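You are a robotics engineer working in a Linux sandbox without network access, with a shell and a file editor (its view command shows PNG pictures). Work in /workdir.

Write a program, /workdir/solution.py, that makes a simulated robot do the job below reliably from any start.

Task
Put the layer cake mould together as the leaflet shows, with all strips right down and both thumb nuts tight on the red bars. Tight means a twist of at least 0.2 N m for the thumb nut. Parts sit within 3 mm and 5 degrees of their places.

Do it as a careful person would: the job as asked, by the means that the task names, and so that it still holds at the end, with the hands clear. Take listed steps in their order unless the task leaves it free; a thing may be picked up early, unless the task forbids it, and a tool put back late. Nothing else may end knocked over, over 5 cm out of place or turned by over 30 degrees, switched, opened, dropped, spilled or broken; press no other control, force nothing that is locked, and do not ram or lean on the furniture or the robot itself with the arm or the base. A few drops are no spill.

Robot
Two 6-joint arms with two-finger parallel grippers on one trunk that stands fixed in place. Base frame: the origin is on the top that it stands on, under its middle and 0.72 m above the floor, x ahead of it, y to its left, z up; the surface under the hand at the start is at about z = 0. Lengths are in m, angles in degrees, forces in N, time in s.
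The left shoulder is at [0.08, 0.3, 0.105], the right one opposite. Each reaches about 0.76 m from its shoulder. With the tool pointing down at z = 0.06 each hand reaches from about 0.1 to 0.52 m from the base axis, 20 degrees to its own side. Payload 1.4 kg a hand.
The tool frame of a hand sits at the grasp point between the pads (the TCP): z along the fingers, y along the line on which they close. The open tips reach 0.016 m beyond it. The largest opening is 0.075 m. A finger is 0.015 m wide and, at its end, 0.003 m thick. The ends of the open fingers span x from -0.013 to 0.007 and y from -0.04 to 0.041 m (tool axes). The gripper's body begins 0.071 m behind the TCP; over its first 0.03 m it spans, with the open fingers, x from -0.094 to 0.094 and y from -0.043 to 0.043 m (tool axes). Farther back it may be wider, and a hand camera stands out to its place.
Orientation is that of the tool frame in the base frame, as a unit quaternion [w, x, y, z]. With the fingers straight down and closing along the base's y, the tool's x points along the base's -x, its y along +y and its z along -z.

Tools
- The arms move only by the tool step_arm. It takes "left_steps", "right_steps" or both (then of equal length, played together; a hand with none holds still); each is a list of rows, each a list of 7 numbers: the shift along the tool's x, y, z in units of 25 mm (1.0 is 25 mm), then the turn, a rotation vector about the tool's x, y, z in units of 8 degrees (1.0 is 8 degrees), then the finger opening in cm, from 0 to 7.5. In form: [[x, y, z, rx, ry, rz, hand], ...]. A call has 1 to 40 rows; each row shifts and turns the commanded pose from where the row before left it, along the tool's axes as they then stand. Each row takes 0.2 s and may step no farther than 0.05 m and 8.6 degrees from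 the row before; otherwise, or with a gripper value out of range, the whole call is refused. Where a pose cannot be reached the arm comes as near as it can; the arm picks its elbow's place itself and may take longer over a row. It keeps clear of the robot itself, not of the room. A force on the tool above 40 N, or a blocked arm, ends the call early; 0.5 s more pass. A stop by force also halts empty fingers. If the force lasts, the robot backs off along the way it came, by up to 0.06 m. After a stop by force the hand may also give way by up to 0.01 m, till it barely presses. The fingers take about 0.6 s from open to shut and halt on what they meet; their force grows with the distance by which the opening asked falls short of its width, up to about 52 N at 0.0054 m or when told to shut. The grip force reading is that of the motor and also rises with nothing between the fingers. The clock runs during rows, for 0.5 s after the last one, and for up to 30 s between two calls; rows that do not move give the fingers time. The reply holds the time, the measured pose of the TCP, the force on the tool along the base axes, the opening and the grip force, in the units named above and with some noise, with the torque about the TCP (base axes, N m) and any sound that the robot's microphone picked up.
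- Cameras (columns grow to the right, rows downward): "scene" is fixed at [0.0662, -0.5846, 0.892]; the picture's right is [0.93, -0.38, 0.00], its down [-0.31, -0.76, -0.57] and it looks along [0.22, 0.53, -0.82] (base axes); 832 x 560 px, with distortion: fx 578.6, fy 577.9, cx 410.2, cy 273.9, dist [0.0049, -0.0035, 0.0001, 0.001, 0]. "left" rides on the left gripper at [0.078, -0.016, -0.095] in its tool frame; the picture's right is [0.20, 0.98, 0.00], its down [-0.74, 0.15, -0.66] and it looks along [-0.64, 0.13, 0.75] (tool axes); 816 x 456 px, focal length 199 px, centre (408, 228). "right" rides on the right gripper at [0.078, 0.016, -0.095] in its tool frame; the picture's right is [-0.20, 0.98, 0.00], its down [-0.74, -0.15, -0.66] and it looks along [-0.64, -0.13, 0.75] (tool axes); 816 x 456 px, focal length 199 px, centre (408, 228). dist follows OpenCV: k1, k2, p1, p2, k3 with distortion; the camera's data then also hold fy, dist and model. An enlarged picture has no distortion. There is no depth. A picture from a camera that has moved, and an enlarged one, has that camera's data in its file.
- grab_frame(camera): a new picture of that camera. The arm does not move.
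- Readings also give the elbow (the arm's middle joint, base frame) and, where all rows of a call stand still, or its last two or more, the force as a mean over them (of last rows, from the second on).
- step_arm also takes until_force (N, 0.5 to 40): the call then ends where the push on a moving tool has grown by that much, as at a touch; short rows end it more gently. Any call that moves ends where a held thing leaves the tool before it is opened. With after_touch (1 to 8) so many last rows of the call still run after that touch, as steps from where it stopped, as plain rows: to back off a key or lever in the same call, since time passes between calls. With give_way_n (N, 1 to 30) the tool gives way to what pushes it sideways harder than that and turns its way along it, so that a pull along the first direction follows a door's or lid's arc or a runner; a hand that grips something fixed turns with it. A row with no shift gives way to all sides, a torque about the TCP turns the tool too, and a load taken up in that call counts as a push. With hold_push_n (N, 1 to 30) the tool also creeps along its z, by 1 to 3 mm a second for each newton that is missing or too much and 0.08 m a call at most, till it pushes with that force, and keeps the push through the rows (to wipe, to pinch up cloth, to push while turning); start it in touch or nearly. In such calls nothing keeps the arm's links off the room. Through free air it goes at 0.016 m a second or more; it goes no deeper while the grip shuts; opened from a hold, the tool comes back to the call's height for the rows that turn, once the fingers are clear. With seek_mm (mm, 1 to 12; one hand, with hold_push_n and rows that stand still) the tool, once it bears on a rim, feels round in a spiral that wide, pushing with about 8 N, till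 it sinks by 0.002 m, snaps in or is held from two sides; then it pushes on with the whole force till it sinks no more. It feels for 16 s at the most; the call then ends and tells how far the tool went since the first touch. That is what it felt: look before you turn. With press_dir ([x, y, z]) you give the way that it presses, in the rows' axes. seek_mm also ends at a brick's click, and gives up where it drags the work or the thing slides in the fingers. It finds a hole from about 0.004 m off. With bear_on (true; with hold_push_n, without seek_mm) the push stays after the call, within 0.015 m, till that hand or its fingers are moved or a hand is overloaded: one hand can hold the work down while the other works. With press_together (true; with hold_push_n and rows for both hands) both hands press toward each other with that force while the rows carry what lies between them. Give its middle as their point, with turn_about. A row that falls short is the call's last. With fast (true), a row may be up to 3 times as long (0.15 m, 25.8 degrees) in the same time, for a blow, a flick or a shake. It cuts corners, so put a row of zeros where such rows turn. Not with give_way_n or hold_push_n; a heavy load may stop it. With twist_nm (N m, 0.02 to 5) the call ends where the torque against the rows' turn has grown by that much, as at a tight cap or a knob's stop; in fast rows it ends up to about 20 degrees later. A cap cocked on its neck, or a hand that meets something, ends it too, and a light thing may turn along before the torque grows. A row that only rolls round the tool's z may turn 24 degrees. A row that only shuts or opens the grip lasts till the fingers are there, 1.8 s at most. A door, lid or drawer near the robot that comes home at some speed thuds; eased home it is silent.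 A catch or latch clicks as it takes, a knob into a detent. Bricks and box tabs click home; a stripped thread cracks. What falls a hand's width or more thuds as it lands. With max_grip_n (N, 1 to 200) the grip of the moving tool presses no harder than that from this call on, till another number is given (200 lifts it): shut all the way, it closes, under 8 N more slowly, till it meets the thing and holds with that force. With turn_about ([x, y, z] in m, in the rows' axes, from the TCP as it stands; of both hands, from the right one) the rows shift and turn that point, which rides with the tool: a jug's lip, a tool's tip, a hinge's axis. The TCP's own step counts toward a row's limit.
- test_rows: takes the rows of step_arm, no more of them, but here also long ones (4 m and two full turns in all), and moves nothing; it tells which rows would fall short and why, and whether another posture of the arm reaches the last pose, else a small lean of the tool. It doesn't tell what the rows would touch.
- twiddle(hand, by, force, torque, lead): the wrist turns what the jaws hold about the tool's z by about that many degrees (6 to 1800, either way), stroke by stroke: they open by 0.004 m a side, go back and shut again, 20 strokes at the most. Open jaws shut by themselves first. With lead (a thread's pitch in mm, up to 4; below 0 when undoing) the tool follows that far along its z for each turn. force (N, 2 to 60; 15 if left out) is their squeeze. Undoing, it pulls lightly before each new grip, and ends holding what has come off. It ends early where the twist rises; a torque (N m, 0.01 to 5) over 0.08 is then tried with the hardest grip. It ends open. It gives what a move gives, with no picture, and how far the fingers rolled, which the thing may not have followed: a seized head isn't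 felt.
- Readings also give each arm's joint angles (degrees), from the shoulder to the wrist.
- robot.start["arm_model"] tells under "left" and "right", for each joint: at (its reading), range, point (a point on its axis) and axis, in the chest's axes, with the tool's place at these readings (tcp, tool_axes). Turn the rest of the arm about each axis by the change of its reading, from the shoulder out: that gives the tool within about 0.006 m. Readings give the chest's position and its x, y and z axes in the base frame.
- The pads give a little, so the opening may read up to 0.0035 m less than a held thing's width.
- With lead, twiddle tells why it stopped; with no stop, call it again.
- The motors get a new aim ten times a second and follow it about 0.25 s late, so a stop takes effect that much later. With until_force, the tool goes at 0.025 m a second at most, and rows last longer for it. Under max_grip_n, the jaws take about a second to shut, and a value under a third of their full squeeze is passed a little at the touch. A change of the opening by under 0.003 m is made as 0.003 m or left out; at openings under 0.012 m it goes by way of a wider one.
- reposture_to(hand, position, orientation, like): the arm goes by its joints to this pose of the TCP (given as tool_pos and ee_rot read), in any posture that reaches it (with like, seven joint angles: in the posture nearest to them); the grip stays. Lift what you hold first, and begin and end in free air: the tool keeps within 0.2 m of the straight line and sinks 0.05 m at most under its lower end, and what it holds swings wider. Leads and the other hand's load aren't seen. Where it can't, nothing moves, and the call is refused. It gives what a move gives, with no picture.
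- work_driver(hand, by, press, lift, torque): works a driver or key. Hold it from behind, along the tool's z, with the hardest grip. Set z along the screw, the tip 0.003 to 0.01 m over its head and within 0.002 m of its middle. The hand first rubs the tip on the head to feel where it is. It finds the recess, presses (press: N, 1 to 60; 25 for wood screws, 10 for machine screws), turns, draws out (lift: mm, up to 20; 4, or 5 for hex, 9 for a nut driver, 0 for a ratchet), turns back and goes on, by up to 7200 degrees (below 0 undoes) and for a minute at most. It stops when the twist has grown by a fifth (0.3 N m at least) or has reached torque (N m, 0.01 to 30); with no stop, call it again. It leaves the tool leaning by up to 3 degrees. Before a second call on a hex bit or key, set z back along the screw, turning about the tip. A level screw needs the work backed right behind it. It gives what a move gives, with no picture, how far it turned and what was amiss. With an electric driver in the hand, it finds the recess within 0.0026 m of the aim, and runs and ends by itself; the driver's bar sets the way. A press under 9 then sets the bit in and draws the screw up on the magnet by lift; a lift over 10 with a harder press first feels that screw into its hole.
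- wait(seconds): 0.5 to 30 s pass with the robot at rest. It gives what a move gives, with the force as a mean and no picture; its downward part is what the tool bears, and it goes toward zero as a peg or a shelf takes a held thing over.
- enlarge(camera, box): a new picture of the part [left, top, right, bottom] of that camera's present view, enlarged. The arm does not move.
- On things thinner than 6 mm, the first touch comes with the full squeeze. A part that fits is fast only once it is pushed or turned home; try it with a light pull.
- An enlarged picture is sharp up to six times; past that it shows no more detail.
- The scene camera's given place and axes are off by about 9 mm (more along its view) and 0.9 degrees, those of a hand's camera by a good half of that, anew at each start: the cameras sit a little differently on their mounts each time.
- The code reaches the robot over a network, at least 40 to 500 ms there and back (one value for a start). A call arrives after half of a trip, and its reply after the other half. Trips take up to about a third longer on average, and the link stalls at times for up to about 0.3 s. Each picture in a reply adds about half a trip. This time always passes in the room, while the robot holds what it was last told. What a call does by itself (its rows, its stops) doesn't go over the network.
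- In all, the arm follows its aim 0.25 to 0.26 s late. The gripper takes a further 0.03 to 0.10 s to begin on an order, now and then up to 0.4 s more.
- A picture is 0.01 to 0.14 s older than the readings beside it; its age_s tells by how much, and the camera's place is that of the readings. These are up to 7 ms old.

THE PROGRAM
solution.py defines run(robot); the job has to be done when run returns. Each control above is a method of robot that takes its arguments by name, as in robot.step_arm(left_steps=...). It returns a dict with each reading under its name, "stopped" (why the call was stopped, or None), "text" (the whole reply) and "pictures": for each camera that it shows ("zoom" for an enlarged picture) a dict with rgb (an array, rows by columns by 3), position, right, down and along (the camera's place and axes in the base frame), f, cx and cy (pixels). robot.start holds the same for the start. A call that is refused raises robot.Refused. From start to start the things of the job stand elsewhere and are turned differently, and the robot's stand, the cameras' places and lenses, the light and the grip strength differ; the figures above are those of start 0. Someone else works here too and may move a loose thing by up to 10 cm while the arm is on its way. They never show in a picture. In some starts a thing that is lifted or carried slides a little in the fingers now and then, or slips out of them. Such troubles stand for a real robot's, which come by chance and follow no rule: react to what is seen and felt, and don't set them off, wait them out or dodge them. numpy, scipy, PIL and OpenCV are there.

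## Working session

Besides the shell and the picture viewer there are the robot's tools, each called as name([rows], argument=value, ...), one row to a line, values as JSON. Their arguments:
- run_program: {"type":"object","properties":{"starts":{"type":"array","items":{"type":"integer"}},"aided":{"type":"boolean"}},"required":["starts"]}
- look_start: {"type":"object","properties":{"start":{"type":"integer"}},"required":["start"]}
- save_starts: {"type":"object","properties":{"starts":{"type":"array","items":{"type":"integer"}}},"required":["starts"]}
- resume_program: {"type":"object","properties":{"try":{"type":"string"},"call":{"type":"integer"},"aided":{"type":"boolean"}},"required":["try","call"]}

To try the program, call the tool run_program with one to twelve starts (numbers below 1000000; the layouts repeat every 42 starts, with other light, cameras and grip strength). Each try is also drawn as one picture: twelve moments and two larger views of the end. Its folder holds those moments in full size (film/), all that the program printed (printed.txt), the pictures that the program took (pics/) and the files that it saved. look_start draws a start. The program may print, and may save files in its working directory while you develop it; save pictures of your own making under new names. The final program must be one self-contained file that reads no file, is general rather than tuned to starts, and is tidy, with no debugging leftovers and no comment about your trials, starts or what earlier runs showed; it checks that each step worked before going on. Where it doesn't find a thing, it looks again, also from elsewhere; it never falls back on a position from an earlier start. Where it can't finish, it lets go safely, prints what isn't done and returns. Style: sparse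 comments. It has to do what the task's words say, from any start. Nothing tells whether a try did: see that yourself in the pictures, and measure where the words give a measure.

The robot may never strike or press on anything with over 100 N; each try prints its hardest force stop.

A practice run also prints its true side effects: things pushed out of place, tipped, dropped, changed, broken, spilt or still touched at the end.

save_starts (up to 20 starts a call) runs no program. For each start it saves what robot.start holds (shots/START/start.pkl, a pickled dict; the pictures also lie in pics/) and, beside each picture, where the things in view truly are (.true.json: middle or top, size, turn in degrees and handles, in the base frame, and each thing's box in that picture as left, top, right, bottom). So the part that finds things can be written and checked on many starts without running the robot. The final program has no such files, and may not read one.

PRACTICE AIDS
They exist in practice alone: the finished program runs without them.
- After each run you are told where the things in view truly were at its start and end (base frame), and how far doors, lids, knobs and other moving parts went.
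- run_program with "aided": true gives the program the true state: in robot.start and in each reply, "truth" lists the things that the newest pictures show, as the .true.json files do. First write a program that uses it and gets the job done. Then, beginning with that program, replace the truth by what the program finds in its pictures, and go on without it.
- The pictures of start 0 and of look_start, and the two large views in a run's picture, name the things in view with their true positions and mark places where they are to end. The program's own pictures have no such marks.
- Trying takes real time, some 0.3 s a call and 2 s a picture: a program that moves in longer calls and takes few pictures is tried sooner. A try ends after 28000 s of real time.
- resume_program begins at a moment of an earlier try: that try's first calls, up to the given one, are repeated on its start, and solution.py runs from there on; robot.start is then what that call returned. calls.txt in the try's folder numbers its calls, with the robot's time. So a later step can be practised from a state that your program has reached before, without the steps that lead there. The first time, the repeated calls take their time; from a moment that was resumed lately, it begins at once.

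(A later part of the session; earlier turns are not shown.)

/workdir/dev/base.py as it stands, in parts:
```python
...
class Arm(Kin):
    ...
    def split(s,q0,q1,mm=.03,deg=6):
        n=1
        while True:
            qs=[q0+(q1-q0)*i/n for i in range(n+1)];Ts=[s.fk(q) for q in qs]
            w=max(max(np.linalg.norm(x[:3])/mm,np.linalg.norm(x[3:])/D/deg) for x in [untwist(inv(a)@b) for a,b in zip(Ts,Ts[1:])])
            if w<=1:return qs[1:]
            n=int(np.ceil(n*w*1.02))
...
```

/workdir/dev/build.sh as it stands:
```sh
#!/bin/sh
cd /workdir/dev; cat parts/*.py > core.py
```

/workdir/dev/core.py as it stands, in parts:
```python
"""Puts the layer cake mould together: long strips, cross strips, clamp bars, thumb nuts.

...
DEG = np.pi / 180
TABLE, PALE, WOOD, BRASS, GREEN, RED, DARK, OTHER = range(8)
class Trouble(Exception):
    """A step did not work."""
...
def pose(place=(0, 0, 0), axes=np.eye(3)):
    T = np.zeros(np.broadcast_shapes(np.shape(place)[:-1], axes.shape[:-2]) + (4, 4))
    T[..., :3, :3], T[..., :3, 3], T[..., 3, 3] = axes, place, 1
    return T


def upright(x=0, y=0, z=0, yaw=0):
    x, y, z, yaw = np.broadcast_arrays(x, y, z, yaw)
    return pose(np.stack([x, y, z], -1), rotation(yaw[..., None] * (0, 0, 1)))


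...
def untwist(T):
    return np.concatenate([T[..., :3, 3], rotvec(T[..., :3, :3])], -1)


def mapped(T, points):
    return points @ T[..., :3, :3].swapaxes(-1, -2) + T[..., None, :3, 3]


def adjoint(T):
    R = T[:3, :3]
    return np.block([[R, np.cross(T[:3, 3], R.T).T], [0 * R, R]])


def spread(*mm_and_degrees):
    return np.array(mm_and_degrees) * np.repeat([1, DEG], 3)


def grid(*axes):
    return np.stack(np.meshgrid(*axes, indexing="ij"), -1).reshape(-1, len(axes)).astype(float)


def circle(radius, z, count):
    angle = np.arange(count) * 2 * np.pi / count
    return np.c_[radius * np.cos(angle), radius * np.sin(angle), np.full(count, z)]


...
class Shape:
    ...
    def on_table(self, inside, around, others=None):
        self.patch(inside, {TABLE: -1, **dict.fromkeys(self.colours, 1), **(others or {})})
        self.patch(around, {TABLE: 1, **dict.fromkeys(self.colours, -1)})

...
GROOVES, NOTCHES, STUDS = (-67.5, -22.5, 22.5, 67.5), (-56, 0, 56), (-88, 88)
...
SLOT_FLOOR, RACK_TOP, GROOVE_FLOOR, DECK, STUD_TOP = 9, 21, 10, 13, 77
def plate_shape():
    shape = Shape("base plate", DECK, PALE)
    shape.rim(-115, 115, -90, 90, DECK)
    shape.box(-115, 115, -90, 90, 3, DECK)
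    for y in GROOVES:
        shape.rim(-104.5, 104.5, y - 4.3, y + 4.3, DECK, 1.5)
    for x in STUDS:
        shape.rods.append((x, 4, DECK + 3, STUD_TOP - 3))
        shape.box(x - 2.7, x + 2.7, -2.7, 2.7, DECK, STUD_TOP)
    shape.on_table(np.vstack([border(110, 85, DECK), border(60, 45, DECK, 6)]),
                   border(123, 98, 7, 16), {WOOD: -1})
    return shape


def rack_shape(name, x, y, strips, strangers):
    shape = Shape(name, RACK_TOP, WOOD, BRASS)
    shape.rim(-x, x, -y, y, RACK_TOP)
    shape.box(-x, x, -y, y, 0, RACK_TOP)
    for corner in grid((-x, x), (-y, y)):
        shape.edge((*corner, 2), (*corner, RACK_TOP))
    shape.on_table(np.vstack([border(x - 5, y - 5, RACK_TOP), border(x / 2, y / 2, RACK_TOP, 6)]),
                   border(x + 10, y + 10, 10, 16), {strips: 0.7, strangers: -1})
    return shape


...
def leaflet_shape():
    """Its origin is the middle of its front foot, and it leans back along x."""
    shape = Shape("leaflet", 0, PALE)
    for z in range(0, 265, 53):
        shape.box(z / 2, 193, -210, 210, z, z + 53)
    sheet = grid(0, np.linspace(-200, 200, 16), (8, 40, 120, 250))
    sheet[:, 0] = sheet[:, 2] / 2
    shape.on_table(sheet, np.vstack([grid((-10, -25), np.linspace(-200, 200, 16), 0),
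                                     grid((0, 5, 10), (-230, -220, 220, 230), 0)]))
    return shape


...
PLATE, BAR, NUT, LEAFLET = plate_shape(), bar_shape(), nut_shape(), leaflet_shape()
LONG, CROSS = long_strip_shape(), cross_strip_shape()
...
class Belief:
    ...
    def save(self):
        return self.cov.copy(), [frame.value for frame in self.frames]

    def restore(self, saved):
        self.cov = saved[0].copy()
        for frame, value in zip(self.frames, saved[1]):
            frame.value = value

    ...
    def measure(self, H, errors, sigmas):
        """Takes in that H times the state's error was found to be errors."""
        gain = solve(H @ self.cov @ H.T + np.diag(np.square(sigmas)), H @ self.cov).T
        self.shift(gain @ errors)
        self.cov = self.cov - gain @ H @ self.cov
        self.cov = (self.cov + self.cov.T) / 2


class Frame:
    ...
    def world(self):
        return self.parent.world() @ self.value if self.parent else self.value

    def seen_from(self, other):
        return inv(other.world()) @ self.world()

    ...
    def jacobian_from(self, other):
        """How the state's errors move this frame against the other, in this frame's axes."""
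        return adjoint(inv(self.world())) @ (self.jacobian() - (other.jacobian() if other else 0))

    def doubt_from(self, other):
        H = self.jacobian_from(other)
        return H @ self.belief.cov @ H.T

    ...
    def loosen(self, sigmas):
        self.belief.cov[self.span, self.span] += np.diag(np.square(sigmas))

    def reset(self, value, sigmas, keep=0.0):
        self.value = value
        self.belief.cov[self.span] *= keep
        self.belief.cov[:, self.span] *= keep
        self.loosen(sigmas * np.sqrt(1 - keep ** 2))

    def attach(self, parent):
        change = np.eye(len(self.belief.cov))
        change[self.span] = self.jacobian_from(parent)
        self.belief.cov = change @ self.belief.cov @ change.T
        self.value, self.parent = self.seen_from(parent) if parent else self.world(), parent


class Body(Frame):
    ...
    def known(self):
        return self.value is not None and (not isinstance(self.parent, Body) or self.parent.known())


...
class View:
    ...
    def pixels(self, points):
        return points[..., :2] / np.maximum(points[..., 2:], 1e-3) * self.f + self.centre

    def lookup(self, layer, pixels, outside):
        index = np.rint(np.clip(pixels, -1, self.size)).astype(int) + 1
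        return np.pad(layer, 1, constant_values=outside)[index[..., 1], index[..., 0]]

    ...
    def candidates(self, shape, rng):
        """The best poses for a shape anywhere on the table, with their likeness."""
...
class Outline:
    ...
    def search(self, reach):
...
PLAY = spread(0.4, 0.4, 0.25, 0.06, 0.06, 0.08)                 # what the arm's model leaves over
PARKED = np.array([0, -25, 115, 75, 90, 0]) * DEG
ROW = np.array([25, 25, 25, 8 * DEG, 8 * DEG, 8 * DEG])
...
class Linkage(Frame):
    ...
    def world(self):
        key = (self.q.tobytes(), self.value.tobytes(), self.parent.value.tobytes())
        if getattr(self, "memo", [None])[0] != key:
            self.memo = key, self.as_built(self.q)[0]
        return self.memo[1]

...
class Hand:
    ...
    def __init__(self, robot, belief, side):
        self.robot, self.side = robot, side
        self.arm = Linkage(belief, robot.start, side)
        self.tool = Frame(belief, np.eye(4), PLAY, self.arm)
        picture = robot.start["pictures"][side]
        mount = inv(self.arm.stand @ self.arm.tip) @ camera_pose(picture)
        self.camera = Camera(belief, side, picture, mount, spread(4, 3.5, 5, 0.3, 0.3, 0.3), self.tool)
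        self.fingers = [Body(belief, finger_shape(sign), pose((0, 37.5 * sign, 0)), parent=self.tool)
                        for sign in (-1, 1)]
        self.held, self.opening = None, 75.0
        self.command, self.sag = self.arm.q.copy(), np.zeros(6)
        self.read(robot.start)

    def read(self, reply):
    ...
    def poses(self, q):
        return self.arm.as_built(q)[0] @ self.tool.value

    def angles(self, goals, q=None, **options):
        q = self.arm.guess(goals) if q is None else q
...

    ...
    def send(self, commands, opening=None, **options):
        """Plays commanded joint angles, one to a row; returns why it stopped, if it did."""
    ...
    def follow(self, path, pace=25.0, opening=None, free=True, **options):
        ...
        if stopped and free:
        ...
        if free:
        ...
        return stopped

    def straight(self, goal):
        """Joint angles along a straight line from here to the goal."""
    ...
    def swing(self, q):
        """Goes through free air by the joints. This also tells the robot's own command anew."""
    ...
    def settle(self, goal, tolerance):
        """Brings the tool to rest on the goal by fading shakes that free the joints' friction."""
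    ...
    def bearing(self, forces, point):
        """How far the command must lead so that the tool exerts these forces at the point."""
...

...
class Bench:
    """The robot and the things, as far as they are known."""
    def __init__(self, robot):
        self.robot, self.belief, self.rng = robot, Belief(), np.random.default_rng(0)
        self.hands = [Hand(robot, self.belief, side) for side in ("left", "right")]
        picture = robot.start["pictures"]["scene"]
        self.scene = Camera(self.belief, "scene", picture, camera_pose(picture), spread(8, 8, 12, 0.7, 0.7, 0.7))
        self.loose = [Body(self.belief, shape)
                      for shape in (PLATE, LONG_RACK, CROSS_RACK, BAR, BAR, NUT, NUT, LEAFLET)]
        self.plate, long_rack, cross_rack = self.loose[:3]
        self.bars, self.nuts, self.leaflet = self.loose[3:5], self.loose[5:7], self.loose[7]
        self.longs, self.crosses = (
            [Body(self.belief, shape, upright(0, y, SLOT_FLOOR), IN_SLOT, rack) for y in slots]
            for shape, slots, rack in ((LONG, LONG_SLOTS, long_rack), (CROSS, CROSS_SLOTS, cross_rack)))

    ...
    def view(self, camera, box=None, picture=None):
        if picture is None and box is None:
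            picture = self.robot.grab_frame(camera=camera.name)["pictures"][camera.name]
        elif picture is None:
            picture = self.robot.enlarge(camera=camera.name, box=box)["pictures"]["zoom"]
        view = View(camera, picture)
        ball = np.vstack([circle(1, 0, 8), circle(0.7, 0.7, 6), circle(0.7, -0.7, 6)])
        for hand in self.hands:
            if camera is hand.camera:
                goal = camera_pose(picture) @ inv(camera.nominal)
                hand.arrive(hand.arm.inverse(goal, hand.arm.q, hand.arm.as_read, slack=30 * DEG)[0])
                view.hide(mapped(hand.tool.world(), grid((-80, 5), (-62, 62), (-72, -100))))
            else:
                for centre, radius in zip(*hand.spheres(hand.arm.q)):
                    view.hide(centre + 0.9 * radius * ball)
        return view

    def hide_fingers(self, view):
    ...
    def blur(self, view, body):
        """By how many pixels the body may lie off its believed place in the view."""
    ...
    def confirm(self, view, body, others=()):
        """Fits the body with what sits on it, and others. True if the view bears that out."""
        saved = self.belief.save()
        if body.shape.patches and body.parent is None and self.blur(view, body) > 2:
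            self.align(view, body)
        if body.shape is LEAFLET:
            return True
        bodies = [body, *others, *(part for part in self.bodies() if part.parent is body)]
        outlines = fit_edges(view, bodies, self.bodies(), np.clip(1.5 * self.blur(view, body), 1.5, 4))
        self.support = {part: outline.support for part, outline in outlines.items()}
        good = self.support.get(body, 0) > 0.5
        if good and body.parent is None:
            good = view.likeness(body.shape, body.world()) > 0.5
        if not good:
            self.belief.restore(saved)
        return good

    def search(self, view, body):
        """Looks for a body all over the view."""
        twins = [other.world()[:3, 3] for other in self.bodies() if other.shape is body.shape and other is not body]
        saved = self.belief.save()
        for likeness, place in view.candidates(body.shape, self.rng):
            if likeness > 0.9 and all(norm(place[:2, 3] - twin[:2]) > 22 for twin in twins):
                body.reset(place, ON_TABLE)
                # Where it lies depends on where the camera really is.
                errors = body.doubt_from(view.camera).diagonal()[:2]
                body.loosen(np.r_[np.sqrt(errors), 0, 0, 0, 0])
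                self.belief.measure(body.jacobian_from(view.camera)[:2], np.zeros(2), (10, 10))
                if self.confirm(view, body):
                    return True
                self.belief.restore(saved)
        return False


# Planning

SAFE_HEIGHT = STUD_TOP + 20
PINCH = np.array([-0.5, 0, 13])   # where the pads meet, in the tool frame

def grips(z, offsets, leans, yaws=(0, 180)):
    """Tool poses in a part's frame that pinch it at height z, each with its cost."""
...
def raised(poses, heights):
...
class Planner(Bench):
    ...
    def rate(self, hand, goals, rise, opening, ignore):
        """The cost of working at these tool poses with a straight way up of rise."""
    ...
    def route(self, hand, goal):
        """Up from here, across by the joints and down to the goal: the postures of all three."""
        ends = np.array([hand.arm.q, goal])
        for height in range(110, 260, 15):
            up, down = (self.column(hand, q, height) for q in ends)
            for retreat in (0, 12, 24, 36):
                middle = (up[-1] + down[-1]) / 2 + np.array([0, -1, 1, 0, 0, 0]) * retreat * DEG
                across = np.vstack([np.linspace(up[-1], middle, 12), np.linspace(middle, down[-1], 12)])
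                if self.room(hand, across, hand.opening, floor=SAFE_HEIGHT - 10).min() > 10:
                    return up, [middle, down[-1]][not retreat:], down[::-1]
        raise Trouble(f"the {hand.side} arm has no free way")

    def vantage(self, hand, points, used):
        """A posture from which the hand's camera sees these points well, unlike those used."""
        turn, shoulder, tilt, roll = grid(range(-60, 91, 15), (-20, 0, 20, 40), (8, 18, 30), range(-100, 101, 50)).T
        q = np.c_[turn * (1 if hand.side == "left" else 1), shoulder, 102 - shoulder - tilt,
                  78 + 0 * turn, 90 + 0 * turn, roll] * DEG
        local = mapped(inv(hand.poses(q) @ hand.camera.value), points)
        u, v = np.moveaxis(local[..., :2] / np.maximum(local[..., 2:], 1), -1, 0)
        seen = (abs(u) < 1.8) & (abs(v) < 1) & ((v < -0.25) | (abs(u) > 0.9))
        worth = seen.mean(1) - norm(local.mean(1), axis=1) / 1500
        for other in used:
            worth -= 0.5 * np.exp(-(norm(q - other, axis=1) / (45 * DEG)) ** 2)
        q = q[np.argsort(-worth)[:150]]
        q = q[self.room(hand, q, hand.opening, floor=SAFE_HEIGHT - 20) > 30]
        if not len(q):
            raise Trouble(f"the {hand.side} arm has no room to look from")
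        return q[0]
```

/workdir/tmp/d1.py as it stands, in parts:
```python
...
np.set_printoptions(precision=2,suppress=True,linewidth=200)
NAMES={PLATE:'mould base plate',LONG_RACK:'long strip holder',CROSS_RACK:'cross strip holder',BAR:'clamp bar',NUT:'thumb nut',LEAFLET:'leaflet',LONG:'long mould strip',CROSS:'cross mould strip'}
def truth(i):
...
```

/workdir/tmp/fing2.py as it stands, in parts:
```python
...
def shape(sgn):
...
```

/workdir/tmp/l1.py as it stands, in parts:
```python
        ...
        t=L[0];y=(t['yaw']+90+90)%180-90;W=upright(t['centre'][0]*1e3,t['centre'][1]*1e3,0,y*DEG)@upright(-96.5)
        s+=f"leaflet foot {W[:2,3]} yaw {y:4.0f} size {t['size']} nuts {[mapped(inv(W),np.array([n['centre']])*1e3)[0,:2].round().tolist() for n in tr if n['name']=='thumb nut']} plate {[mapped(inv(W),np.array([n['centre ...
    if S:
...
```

```bash
cd /workdir/dev/parts && python3 - <<'E'
import re
s=open('b_shapes.py').read()
s=s.replace("""        self.patch(inside, {TABLE: -1, **dict.fromkeys(self.colours, 1), **(others or {})})
        self.patch(around, {TABLE: 1, **dict.fromkeys(self.colours, -1)})""","""        self.patch(inside, {TABLE: -2, **dict.fromkeys(self.colours, 1), **(others or {})})
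        self.patch(around, {TABLE: 1, **dict.fromkeys(self.colours, -2)})""")
s=s.replace("{strips: 0.7, strangers: -1}","{strips: 0.7, strangers: -2}").replace("{WOOD: -1}","{WOOD: -2}")
s=s.replace("grid((0, 5, 10), (-230, -220, 220, 230), 0)","grid((10, 40, 70), (-260, -230, 230, 260), 0)")
open('b_shapes.py','w').write(s)
s=open('f_bench.py').read()
s=s.replace("""        if body.shape is LEAFLET:
            return True
""","")
s=s.replace("likeness > 0.9 and","likeness > 1.2 and")
s+='''    def find_leaflet(self, view):
        """The leaflet is only kept clear of, so the view in which it fits best is enough."""
        for likeness, place in view.candidates(LEAFLET, self.rng):
            facing = place[:2, 0] @ place[:2, 3]
            if facing > 350 and likeness > self.leaflet_likeness:
                self.leaflet.value, self.leaflet_likeness = place, likeness

    def shown(self, view, body):
        """The share of the body that the view should show."""
        local = mapped(body.seen_from(view.camera), body.shape.patches[0][0])
        return (view.lookup(view.hidden, view.pixels(local), 1) == 0).mean()

    def scan(self, view):
        """Checks the things that are known and looks for the others."""
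        things = [body for body in self.loose if body.parent is None and body is not self.leaflet]
        for body in things:
            if body.known() and self.shown(view, body) > 0.5 and not self.confirm(view, body):
                if view.likeness(body.shape, body.world()) < 0:
                    body.reset(None, np.zeros(6))
        for body in things:
            if not body.known():
                self.search(view, body)
        self.find_leaflet(view)

    def fit_fingers(self, hand):
        """Finds how the camera sits on the hand from where it sees the open fingers."""
        view, saved, results = self.view(hand.camera), self.belief.save(), []
        for shift in ((0, 0, 0), (0, 7, 0), (0, -7, 0), (5, 0, 5), (-5, 0, -5)):
            hand.camera.value = pose(shift) @ hand.camera.value
            outlines = fit_edges(view, hand.fingers, [], 8)
            results.append((sum(outline.support for outline in outlines.values()) / 2, self.belief.save()))
            self.belief.restore(saved)
        support, saved = max(results, key=lambda result: result[0])
        self.support = support
        if support > 0.55:
            self.belief.restore(saved)
            fit_edges(self.view(hand.camera, [306, 150, 510, 264]), hand.fingers, [], 3)
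            hand.camera.loosen(spread(0.2, 0.2, 0.2, 0.05, 0.05, 0.05))
        return support > 0.55


'''
s=s.replace("        return False\n\n\n    def find_leaflet","        return False\n\n    def find_leaflet")
s=s.replace("        self.longs, self.crosses = (","        self.leaflet_likeness = 1.2\n        self.longs, self.crosses = (")
open('f_bench.py','w').write(s)
s=open('g_plan.py').read()
s=s.replace('turn * (1 if hand.side == "left" else 1)','turn')
s=s.replace("""        ends = np.array([hand.arm.q, goal])
        for height in range(110, 260, 15):""","""        ends = np.array([hand.arm.q, goal])
        floor = STUD_TOP + 8 + 2 * np.sqrt(hand.tool.doubt_from(None)[2, 2])
        for height in range(110, 260, 15):""").replace("floor=SAFE_HEIGHT - 10","floor=floor").replace("floor=SAFE_HEIGHT - 20","floor=STUD_TOP").replace("SAFE_HEIGHT = STUD_TOP + 20\n","")
open('g_plan.py','w').write(s)
s=open('e_arm.py').read()
s=s.replace("PARKED = np.array([0, -25, 115, 75, 90, 0]) * DEG","PARKED = np.array([-30, -25, 113, 75, 90, 0]) * DEG")
open('e_arm.py','w').write(s)
E
cat > h_job.py <<'E'
# The job

class Kind:
    """How one kind of part is handled."""

    def __init__(self, width, opening, depth, grips, rise, hover, push, turns=2):
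        self.width, self.opening, self.depth, (self.grips, self.costs) = width, opening, depth, grips
        self.rise, self.hover, self.push = rise, hover, push
        self.turns = upright(yaw=np.arange(turns) * 2 * np.pi / turns)


LEANS = range(-30, 31, 5)
KINDS = {LONG: Kind(5, 20, 16, grips(31, (16, -16, 28, -28), LEANS), 15, 7, 6),
         CROSS: Kind(5, 20, 14, grips(29, (0, 45, -45), LEANS), 15, 44, 8),
         BAR: Kind(22, 38, 13, grips(7, (10, 0, -10), LEANS), 10, 27, 5),
         NUT: Kind(30, 46, 13, grips(7, (0,), range(-40, 41, 10), range(0, 360, 30)), 10, 17, 3, 12)}
SLIP = spread(0.7, 0.05, 0.7, 0.15, 0.7, 0.05)


class Job(Planner):
    def look(self, camera):
        return self.hide_fingers(self.view(camera))

    def travel(self, hand, goal):
        up, across, down = self.route(hand, goal)
        if abs(up[-1] - up[0]).max() > DEG:
            hand.follow(up)
        for q in across:
            hand.swing(q)
        if abs(down[-1] - down[0]).max() > DEG:
            hand.follow(down)

    def park(self, hand):
        if abs(hand.arm.q - PARKED).max() > 5 * DEG:
            self.travel(hand, PARKED)

    def use(self, hand):
        self.park(self.hands[hand is self.hands[0]])

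    def survey(self):
        for hand in self.hands:
            self.park(hand)
        self.scan(self.look(self.scene))
        for hand in self.hands:
            self.use(hand)
            used, fitted = [], self.fit_fingers(hand)
            for _ in range(4):
                place = self.plate.world() if self.plate.known() else upright(300)
                used.append(self.vantage(hand, mapped(place, PLATE.patches[0][0]), used))
                self.travel(hand, used[-1])
                fitted = fitted or self.fit_fingers(hand)
                self.scan(self.look(hand.camera))

    def plan(self, part, base, target):
        """The cost, hand, grip and target of the easiest way to bring the part to its place."""
        kind, best = KINDS[part.shape], (np.inf,)
        targets = target @ kind.turns
        for hand in self.hands:
            picking = self.rate(hand, part.world() @ kind.grips, kind.rise, kind.opening, [part])
            ignore = [part, self.plate] if part.shape in (BAR, NUT) else [part]
            placing = self.rate(hand, base @ targets[:, None] @ kind.grips, kind.hover, kind.opening, ignore)
            costs = picking + placing + kind.costs
            turn, grip = np.unravel_index(costs.argmin(), costs.shape)
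            if costs.min() < best[0]:
                best = costs.min(), hand, kind.grips[grip], targets[turn]
        return best

    def check(self, hand, body):
        """Takes a picture of a body, which must be where it is thought to be."""
        view = self.look(hand.camera)
        if not self.confirm(view, body, [hand.held] if hand.held else []):
            raise Trouble(f"the {body.shape.name} is not where it was")

    def pick(self, hand, part, grip):
        kind, base = KINDS[part.shape], part.parent or part
        self.use(hand)
        hand.opening = kind.opening
        self.travel(hand, hand.angles(raised(part.world() @ grip, 55)[0], lever=60.0)[0])
        self.check(hand, base)
        hand.follow(hand.straight(raised(part.world() @ grip, kind.depth + 4)[0]), 10)
        self.check(hand, base)
        hand.follow(hand.straight(part.world() @ grip), 6)
        hand.settle(part.world() @ grip, 2.0)
        hand.grip(0)
        if abs(hand.gap - kind.width + 1.5) > 3:
            raise Trouble(f"the fingers missed the {part.shape.name}")
        part.attach(hand.tool)
        hand.held = part
        part.loosen(spread(0.5, 1, 0.5, 2, 0.5, 1.5))
        rows = [1, 3, 5]
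        self.belief.measure((adjoint(part.value) @ part.jacobian_from(hand.tool))[rows],
                            -untwist(part.value @ grip)[rows], (0.2, 0.7 * DEG, 0.3 * DEG))
        hand.follow(hand.straight(raised(hand.tool.world(), kind.rise)[0]), 6)

    def aim(self, hand, target, height):
        """The tool's pose that holds the part so high over its target on the plate."""
        return raised(self.plate.world() @ target, height)[0] @ inv(hand.held.value)

    def offset(self, part, target):
        return untwist(inv(target) @ part.seen_from(self.plate))

    def bring(self, hand, target):
        part = hand.held
        kind = KINDS[part.shape]
        self.travel(hand, hand.angles(self.aim(hand, target, kind.hover + 40), lever=60.0)[0])
        part.loosen(SLIP)
        self.check(hand, self.plate)
        hand.follow(hand.straight(self.aim(hand, target, kind.hover + 3)), 10)
        for _ in range(5):
            hand.settle(self.aim(hand, target, kind.hover), 0.7)
            self.check(hand, self.plate)
            miss = self.offset(part, target)
            if norm(miss[:2]) + 50 * abs(miss[5]) < 0.9:
                break

    def seat(self, hand, target):
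        part = hand.held
        kind = KINDS[part.shape]
        hand.follow(hand.straight(self.aim(hand, target, -1)), 3, free=False)
        self.note("lowered", hand, part, target)
        for _ in range(2):
            sway = np.array([(0, 0), (1, 0), (1, 0), (-1, 0), (-1, 0), (0, 1), (0, 1), (0, -1), (0, -1), (0, 0), (0, 0)])
            forces = np.c_[0.8 * sway, np.full(len(sway), -kind.push)] @ part.world()[:3, :3].T
            hand.send(hand.arm.q + hand.sag + hand.bearing(forces, part.world()[:3, 3]))
            self.note("pressed", hand, part, target)
        hand.send([hand.arm.q + hand.sag] * 2)
        self.note("relaxed", hand, part, target)

    def release(self, hand):
        part = hand.held
        kind = KINDS[part.shape]
        hand.grip(kind.opening)
        part.attach(self.plate)
        hand.held = None
        part.loosen(spread(0.7, 0.7, 0.7, 1.5, 0.7, 0.5))
        hand.follow(hand.straight(raised(hand.tool.world(), kind.depth + 4)[0]), 6)

    def note(self, *arguments):
        pass

    def fit(self, part, target):
        _, hand, grip, target = self.plan(part, self.plate.world(), target)
        self.pick(hand, part, grip)
        self.bring(hand, target)
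        self.seat(hand, target)
        self.release(hand)
        self.check(hand, self.plate)
        self.note("released", hand, part, target)


E
cat > /workdir/dev/harness.py <<'E'
"""development wrapper: logs, overlays, snapshots"""
import sys,time,pickle,os,traceback,glob
sys.path.insert(0,'/workdir/dev')
import numpy as np,cv2,core
from core import *
np.set_printoptions(precision=2,suppress=True,linewidth=200)
NAMES={'base plate':'mould base plate','long strip':'long mould strip','cross strip':'cross mould strip'}
U=np.repeat([1,DEG],3)
class Tap:
    def __init__(s,robot):
        s.r=robot;s.start=robot.start;s.Refused=robot.Refused;s.n=0;s.truth=robot.start.get('truth');s.clock=0;s.pics=0;s.last=None
    def __getattr__(s,name):
        f=getattr(s.r,name)
        def call(**k):
            try: r=f(**k)
            except s.Refused as e: log('REFUSED',name,e);raise
            s.n+=1;s.clock=r.get('clock',s.clock);s.last=r
            if r.get('pictures'): s.pics+=1
            if r.get('truth') and r.get('pictures'): s.truth=r['truth']
            extra=[l for l in r['text'].split('\n') if l.strip() and not l.startswith(('clock','left_','right_','chest','left joints allow','right joints allow'))]
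            if name not in('grab_frame','enlarge') and (extra or r['stopped']): log('   text',name,r['stopped'],extra)
            return r
        return call
tap=None;out=None
def log(*a): print(f'[{tap.n:4d} {tap.clock:6.1f}]',*a,file=out,flush=True)
def overlay(view,outlines,tag):
    im=cv2.resize(view.image.astype(np.uint8)[:,:,::-1],None,fx=2,fy=2,interpolation=cv2.INTER_CUBIC)
    for o in outlines.values():
        uv=view.pixels(mapped(o.body.seen_from(view.camera),o.points))
        for p,k in zip(uv,o.weights): cv2.circle(im,tuple(np.rint(((p+.5)*2-.5)*4).astype(int).tolist()),3,(0,255,255) if k>.4 else (255,0,255),-1,cv2.LINE_AA,2)
    cs,_=cv2.findContours(view.hidden,cv2.RETR_LIST,cv2.CHAIN_APPROX_SIMPLE);cv2.drawContours(im,[c*2 for c in cs],-1,(255,128,0),1)
    cv2.imwrite(f'o{tap.n:04d}_{tag}.jpg',im,[1,80])
def truth_of(body):
    if not tap.truth: return None
    c=mapped(body.world(),np.array([[0,0,body.shape.boxes[:,1,2].max()/2]]))[0]
    ts=[t for t in tap.truth if t['name']==NAMES.get(body.shape.name,body.shape.name)]
    return min(ts,key=lambda t:norm(np.array(t['centre'])*1e3-c)) if ts else None
def patch():
    fe=core.fit_edges
    def fit_edges(view,bodies,solids,blur):
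        r=fe(view,bodies,solids,blur);fit_edges.last=(view,r,blur);return r
    core.fit_edges=fit_edges
    cf=Bench.confirm
    def confirm(self,view,body,*a,**k):
        W=body.world();b=self.blur(view,body);ok=cf(self,view,body,*a,**k);_,r,blur=fit_edges.last
        log('  confirm',view.camera.name,body.shape.name,ok,'blur %.1f'%b,'moved',untwist(inv(W)@body.world())/U,'like %.2f'%(view.likeness(body.shape,body.world()) if body.shape.patches else 0),' '.join('%s%.2f/%d'%(o.body.shape.name[0],o.support,len(o.points)) for o in r.values()),'tool',untwist(view.camera.parent.value)/U if view.camera.parent else '')
        overlay(view,r,body.shape.name.replace(' ','')[:9]);return ok
    Bench.confirm=confirm
    ff=Bench.fit_fingers
    def fit_fingers(self,hand):
        ok=ff(self,hand);log('fingers',hand.side,ok,self.support,untwist(hand.camera.value@inv(hand.camera.nominal))/U);overlay(*fit_edges.last[:2],'fingers');return ok
    Bench.fit_fingers=fit_fingers
    def wrap(cls,name,after):
        f=getattr(cls,name)
        def g(self,*a,**k):
            r=f(self,*a,**k);after(self,r,*a,**k);return r
        setattr(cls,name,g)
    wrap(Hand,'swing',lambda h,r,q:log('  swing',h.side,q/DEG,'miss',(q-h.arm.q)/DEG,'sag',h.sag/DEG))
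    wrap(Hand,'follow',lambda h,r,p,*a,**k:log('  follow',h.side,'miss',(p[-1]-h.arm.q)/DEG,untwist(inv(h.poses(p[-1]))@h.tool.world())/U,'F',h.force))
    wrap(Hand,'settle',lambda h,r,g,*a,**k:log('  settle',h.side,untwist(inv(g)@h.tool.world())/U))
    wrap(Hand,'grip',lambda h,r,o,*a,**k:log('  grip',h.side,o,'gap %.1f'%h.gap,tap.last[h.side+'_grip_force']))
    wrap(Job,'plan',lambda j,r,p,*a,**k:log('plan',p.shape.name,'%.2f'%r[0],*( (r[1].side,'lean %.0f'%(np.arcsin(r[2][2,0])/DEG),r[2][:3,3]) if len(r)>1 else ())))
    def note(self,tag,hand,part,target):
        t=truth_of(part);log(tag,part.shape.name,'off',self.offset(part,target)/U,'F',hand.force,'lag',(hand.command-hand.sag-hand.arm.q)/DEG,'gap %.1f'%hand.gap,'truth',t and (t['centre'],t['yaw'],t['tilt'],t['foot_top_z']))
    Job.note=note
    wrap(Job,'check',lambda j,r,h,b:h.held and log('  held',untwist(h.held.value@inv(pose(axes=np.diag([1.,-1,-1]))))/U))
def snapshot(job):
    for o in(job,*job.hands): o.robot=None
    pickle.dump(job,open(f'state{tap.n:04d}.pkl','wb'))
    for o in(job,*job.hands): o.robot=tap
class SP(pickle.Pickler):
    def persistent_id(s,o):
        if isinstance(o,Tap): return 'tap'
        if isinstance(o,Shape) and o.name!='finger': return o.name
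class SU(pickle.Unpickler):
    def persistent_load(s,n):
        return tap if n=='tap' else next(v for v in vars(core).values() if isinstance(v,Shape) and v.name==n)
def snapshot(job,tag=''):
    with open(f'state{tap.n:04d}.pkl','wb') as f: SP(f).dump(job)
    log('SNAPSHOT',tag)
def load(path): return SU(open(path,'rb')).load()
def report(job):
    for b in job.loose:
        if b.known():
            W=b.world();t=truth_of(b);log(b.shape.name,W[:3,3],'yaw %.1f'%(np.arctan2(W[1,0],W[0,0])/DEG),'truth',t and (t['centre'],t['yaw']))
        else: log(b.shape.name,'UNKNOWN')
    for h in job.hands: log(h.side,'offsets',h.arm.value/DEG,'base',untwist(inv(h.arm.stand)@h.arm.parent.value)/U,'mount',untwist(h.camera.value@inv(h.camera.nominal))/U)
def start(robot,body,n=0):
    global tap,out
    tap=Tap(robot);tap.n=n;out=open('log.txt','w');patch();t0=time.time()
    try: body(tap)
    except Exception: log(traceback.format_exc());print(traceback.format_exc()[-600:])
    print('calls',tap.n,'pics',tap.pics,'clock',tap.clock,'real %.0f cpu %.0f'%(time.time()-t0,time.process_time()))
E
cat > /workdir/solution.py <<'E'
import sys; sys.path.insert(0,'/workdir/dev')
import harness as H
from core import *
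def body(robot):
    job=Job(robot);job.survey();H.report(job);H.snapshot(job)
    for p,y in zip(job.longs,GROOVES):
        job.fit(p,upright(0,y,GROOVE_FLOOR));H.snapshot(job)
def run(robot): H.start(robot,body)
E
/workdir/dev/build.sh; cd /workdir/dev; python3 -c "import harness"
```

```text
(no output)
```

run_program(starts=[8], aided=true)

```text
start 8: the program ran to its end; ended at 222 s after 113 calls; force stops 0; side effects: chan long is still touched; picture: runs/008_start8/film.png
truly, at the start (base frame, m): mould base plate middle [0.22, -0.045, 0.039], turned 123.0 degrees; long mould strip middle [0.221, 0.238, 0.031], turned -94.0 degrees; long mould strip middle [0.261, 0.236, 0.031], turned -94.0 degrees; long mould strip middle [0.301, 0.233, 0.031], turned -94.0 degrees; long mould strip middle [0.341, 0.231, 0.031], turned -94.0 degrees; cross mould strip middle [0.175, -0.341, 0.029], turned -77.0 degrees; cross mould strip middle [0.214, -0.332, 0.029], turned -77.0 degrees; cross mould strip middle [0.253, -0.324, 0.029], turned -77.0 degrees; clamp bar middle [0.407, -0.329, 0.008], turned 90.0 degrees; clamp bar middle [0.497, -0.202, 0.008], turned 89.0 degrees; thumb nut middle [0.471, -0.054, 0.008], turned -18.0 degrees; thumb nut middle [0.523, 0.085, 0.008], turned 67.0 degrees; long strip holder middle [0.281, 0.235, 0.011], turned -94.0 degrees; cross strip holder middle [0.214, -0.332, 0.011], turned -77.0 degrees; sieve middle [0.67, -0.49, 0.046], turned -100.0 degrees; leaflet middle [0.682, -0.011, 0.133], turned -88.0 degrees
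truly, at the end (base frame, m): mould base plate middle [0.22, -0.045, 0.039], turned 123.0 degrees; long mould strip middle [0.221, 0.238, 0.031], turned -94.0 degrees; long mould strip middle [0.2, -0.056, 0.04], turned -57.0 degrees; long mould strip middle [0.24, -0.034, 0.033], turned -56.0 degrees; long mould strip middle [0.276, -0.007, 0.031], turned 123.0 degrees; cross mould strip middle [0.175, -0.341, 0.029], turned -77.0 degrees; cross mould strip middle [0.214, -0.332, 0.029], turned -77.0 degrees; cross mould strip middle [0.253, -0.324, 0.029], turned -77.0 degrees; clamp bar middle [0.407, -0.329, 0.008], turned 90.0 degrees; clamp bar middle [0.497, -0.202, 0.008], turned 89.0 degrees; thumb nut middle [0.471, -0.054, 0.008], turned -18.0 degrees; thumb nut middle [0.523, 0.085, 0.008], turned 67.0 degrees; cross strip holder middle [0.214, -0.332, 0.011], turned -77.0 degrees; long strip holder middle [0.281, 0.235, 0.011], turned -94.0 degrees
ine 7, in body
    job.fit(p,upright(0,y,GROOVE_FLOOR));H.snapshot(job)
    ~~~~~~~^^^^^^^^^^^^^^^^^^^^^^^^^^^^^
  File "/workdir/dev/core.py", line 1164, in fit
    self.bring(hand, target)
    ~~~~~~~~~~^^^^^^^^^^^^^^
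  File "/workdir/dev/core.py", line 1131, in bring
    self.check(hand, self.plate)
    ~~~~~~~~~~^^^^^^^^^^^^^^^^^^
  File "/workdir/dev/harness.py", line 56, in g
    r=f(self,*a,**k);after(self,r,*a,**k);return r
  File "/workdir/dev/core.py", line 1092, in check
    raise Trouble(f"the {body.shape.name} is not where it was")
core.Trouble: the base plate is not where it was

calls 113 pics 30 clock 220.8 real 181 cpu 22
```

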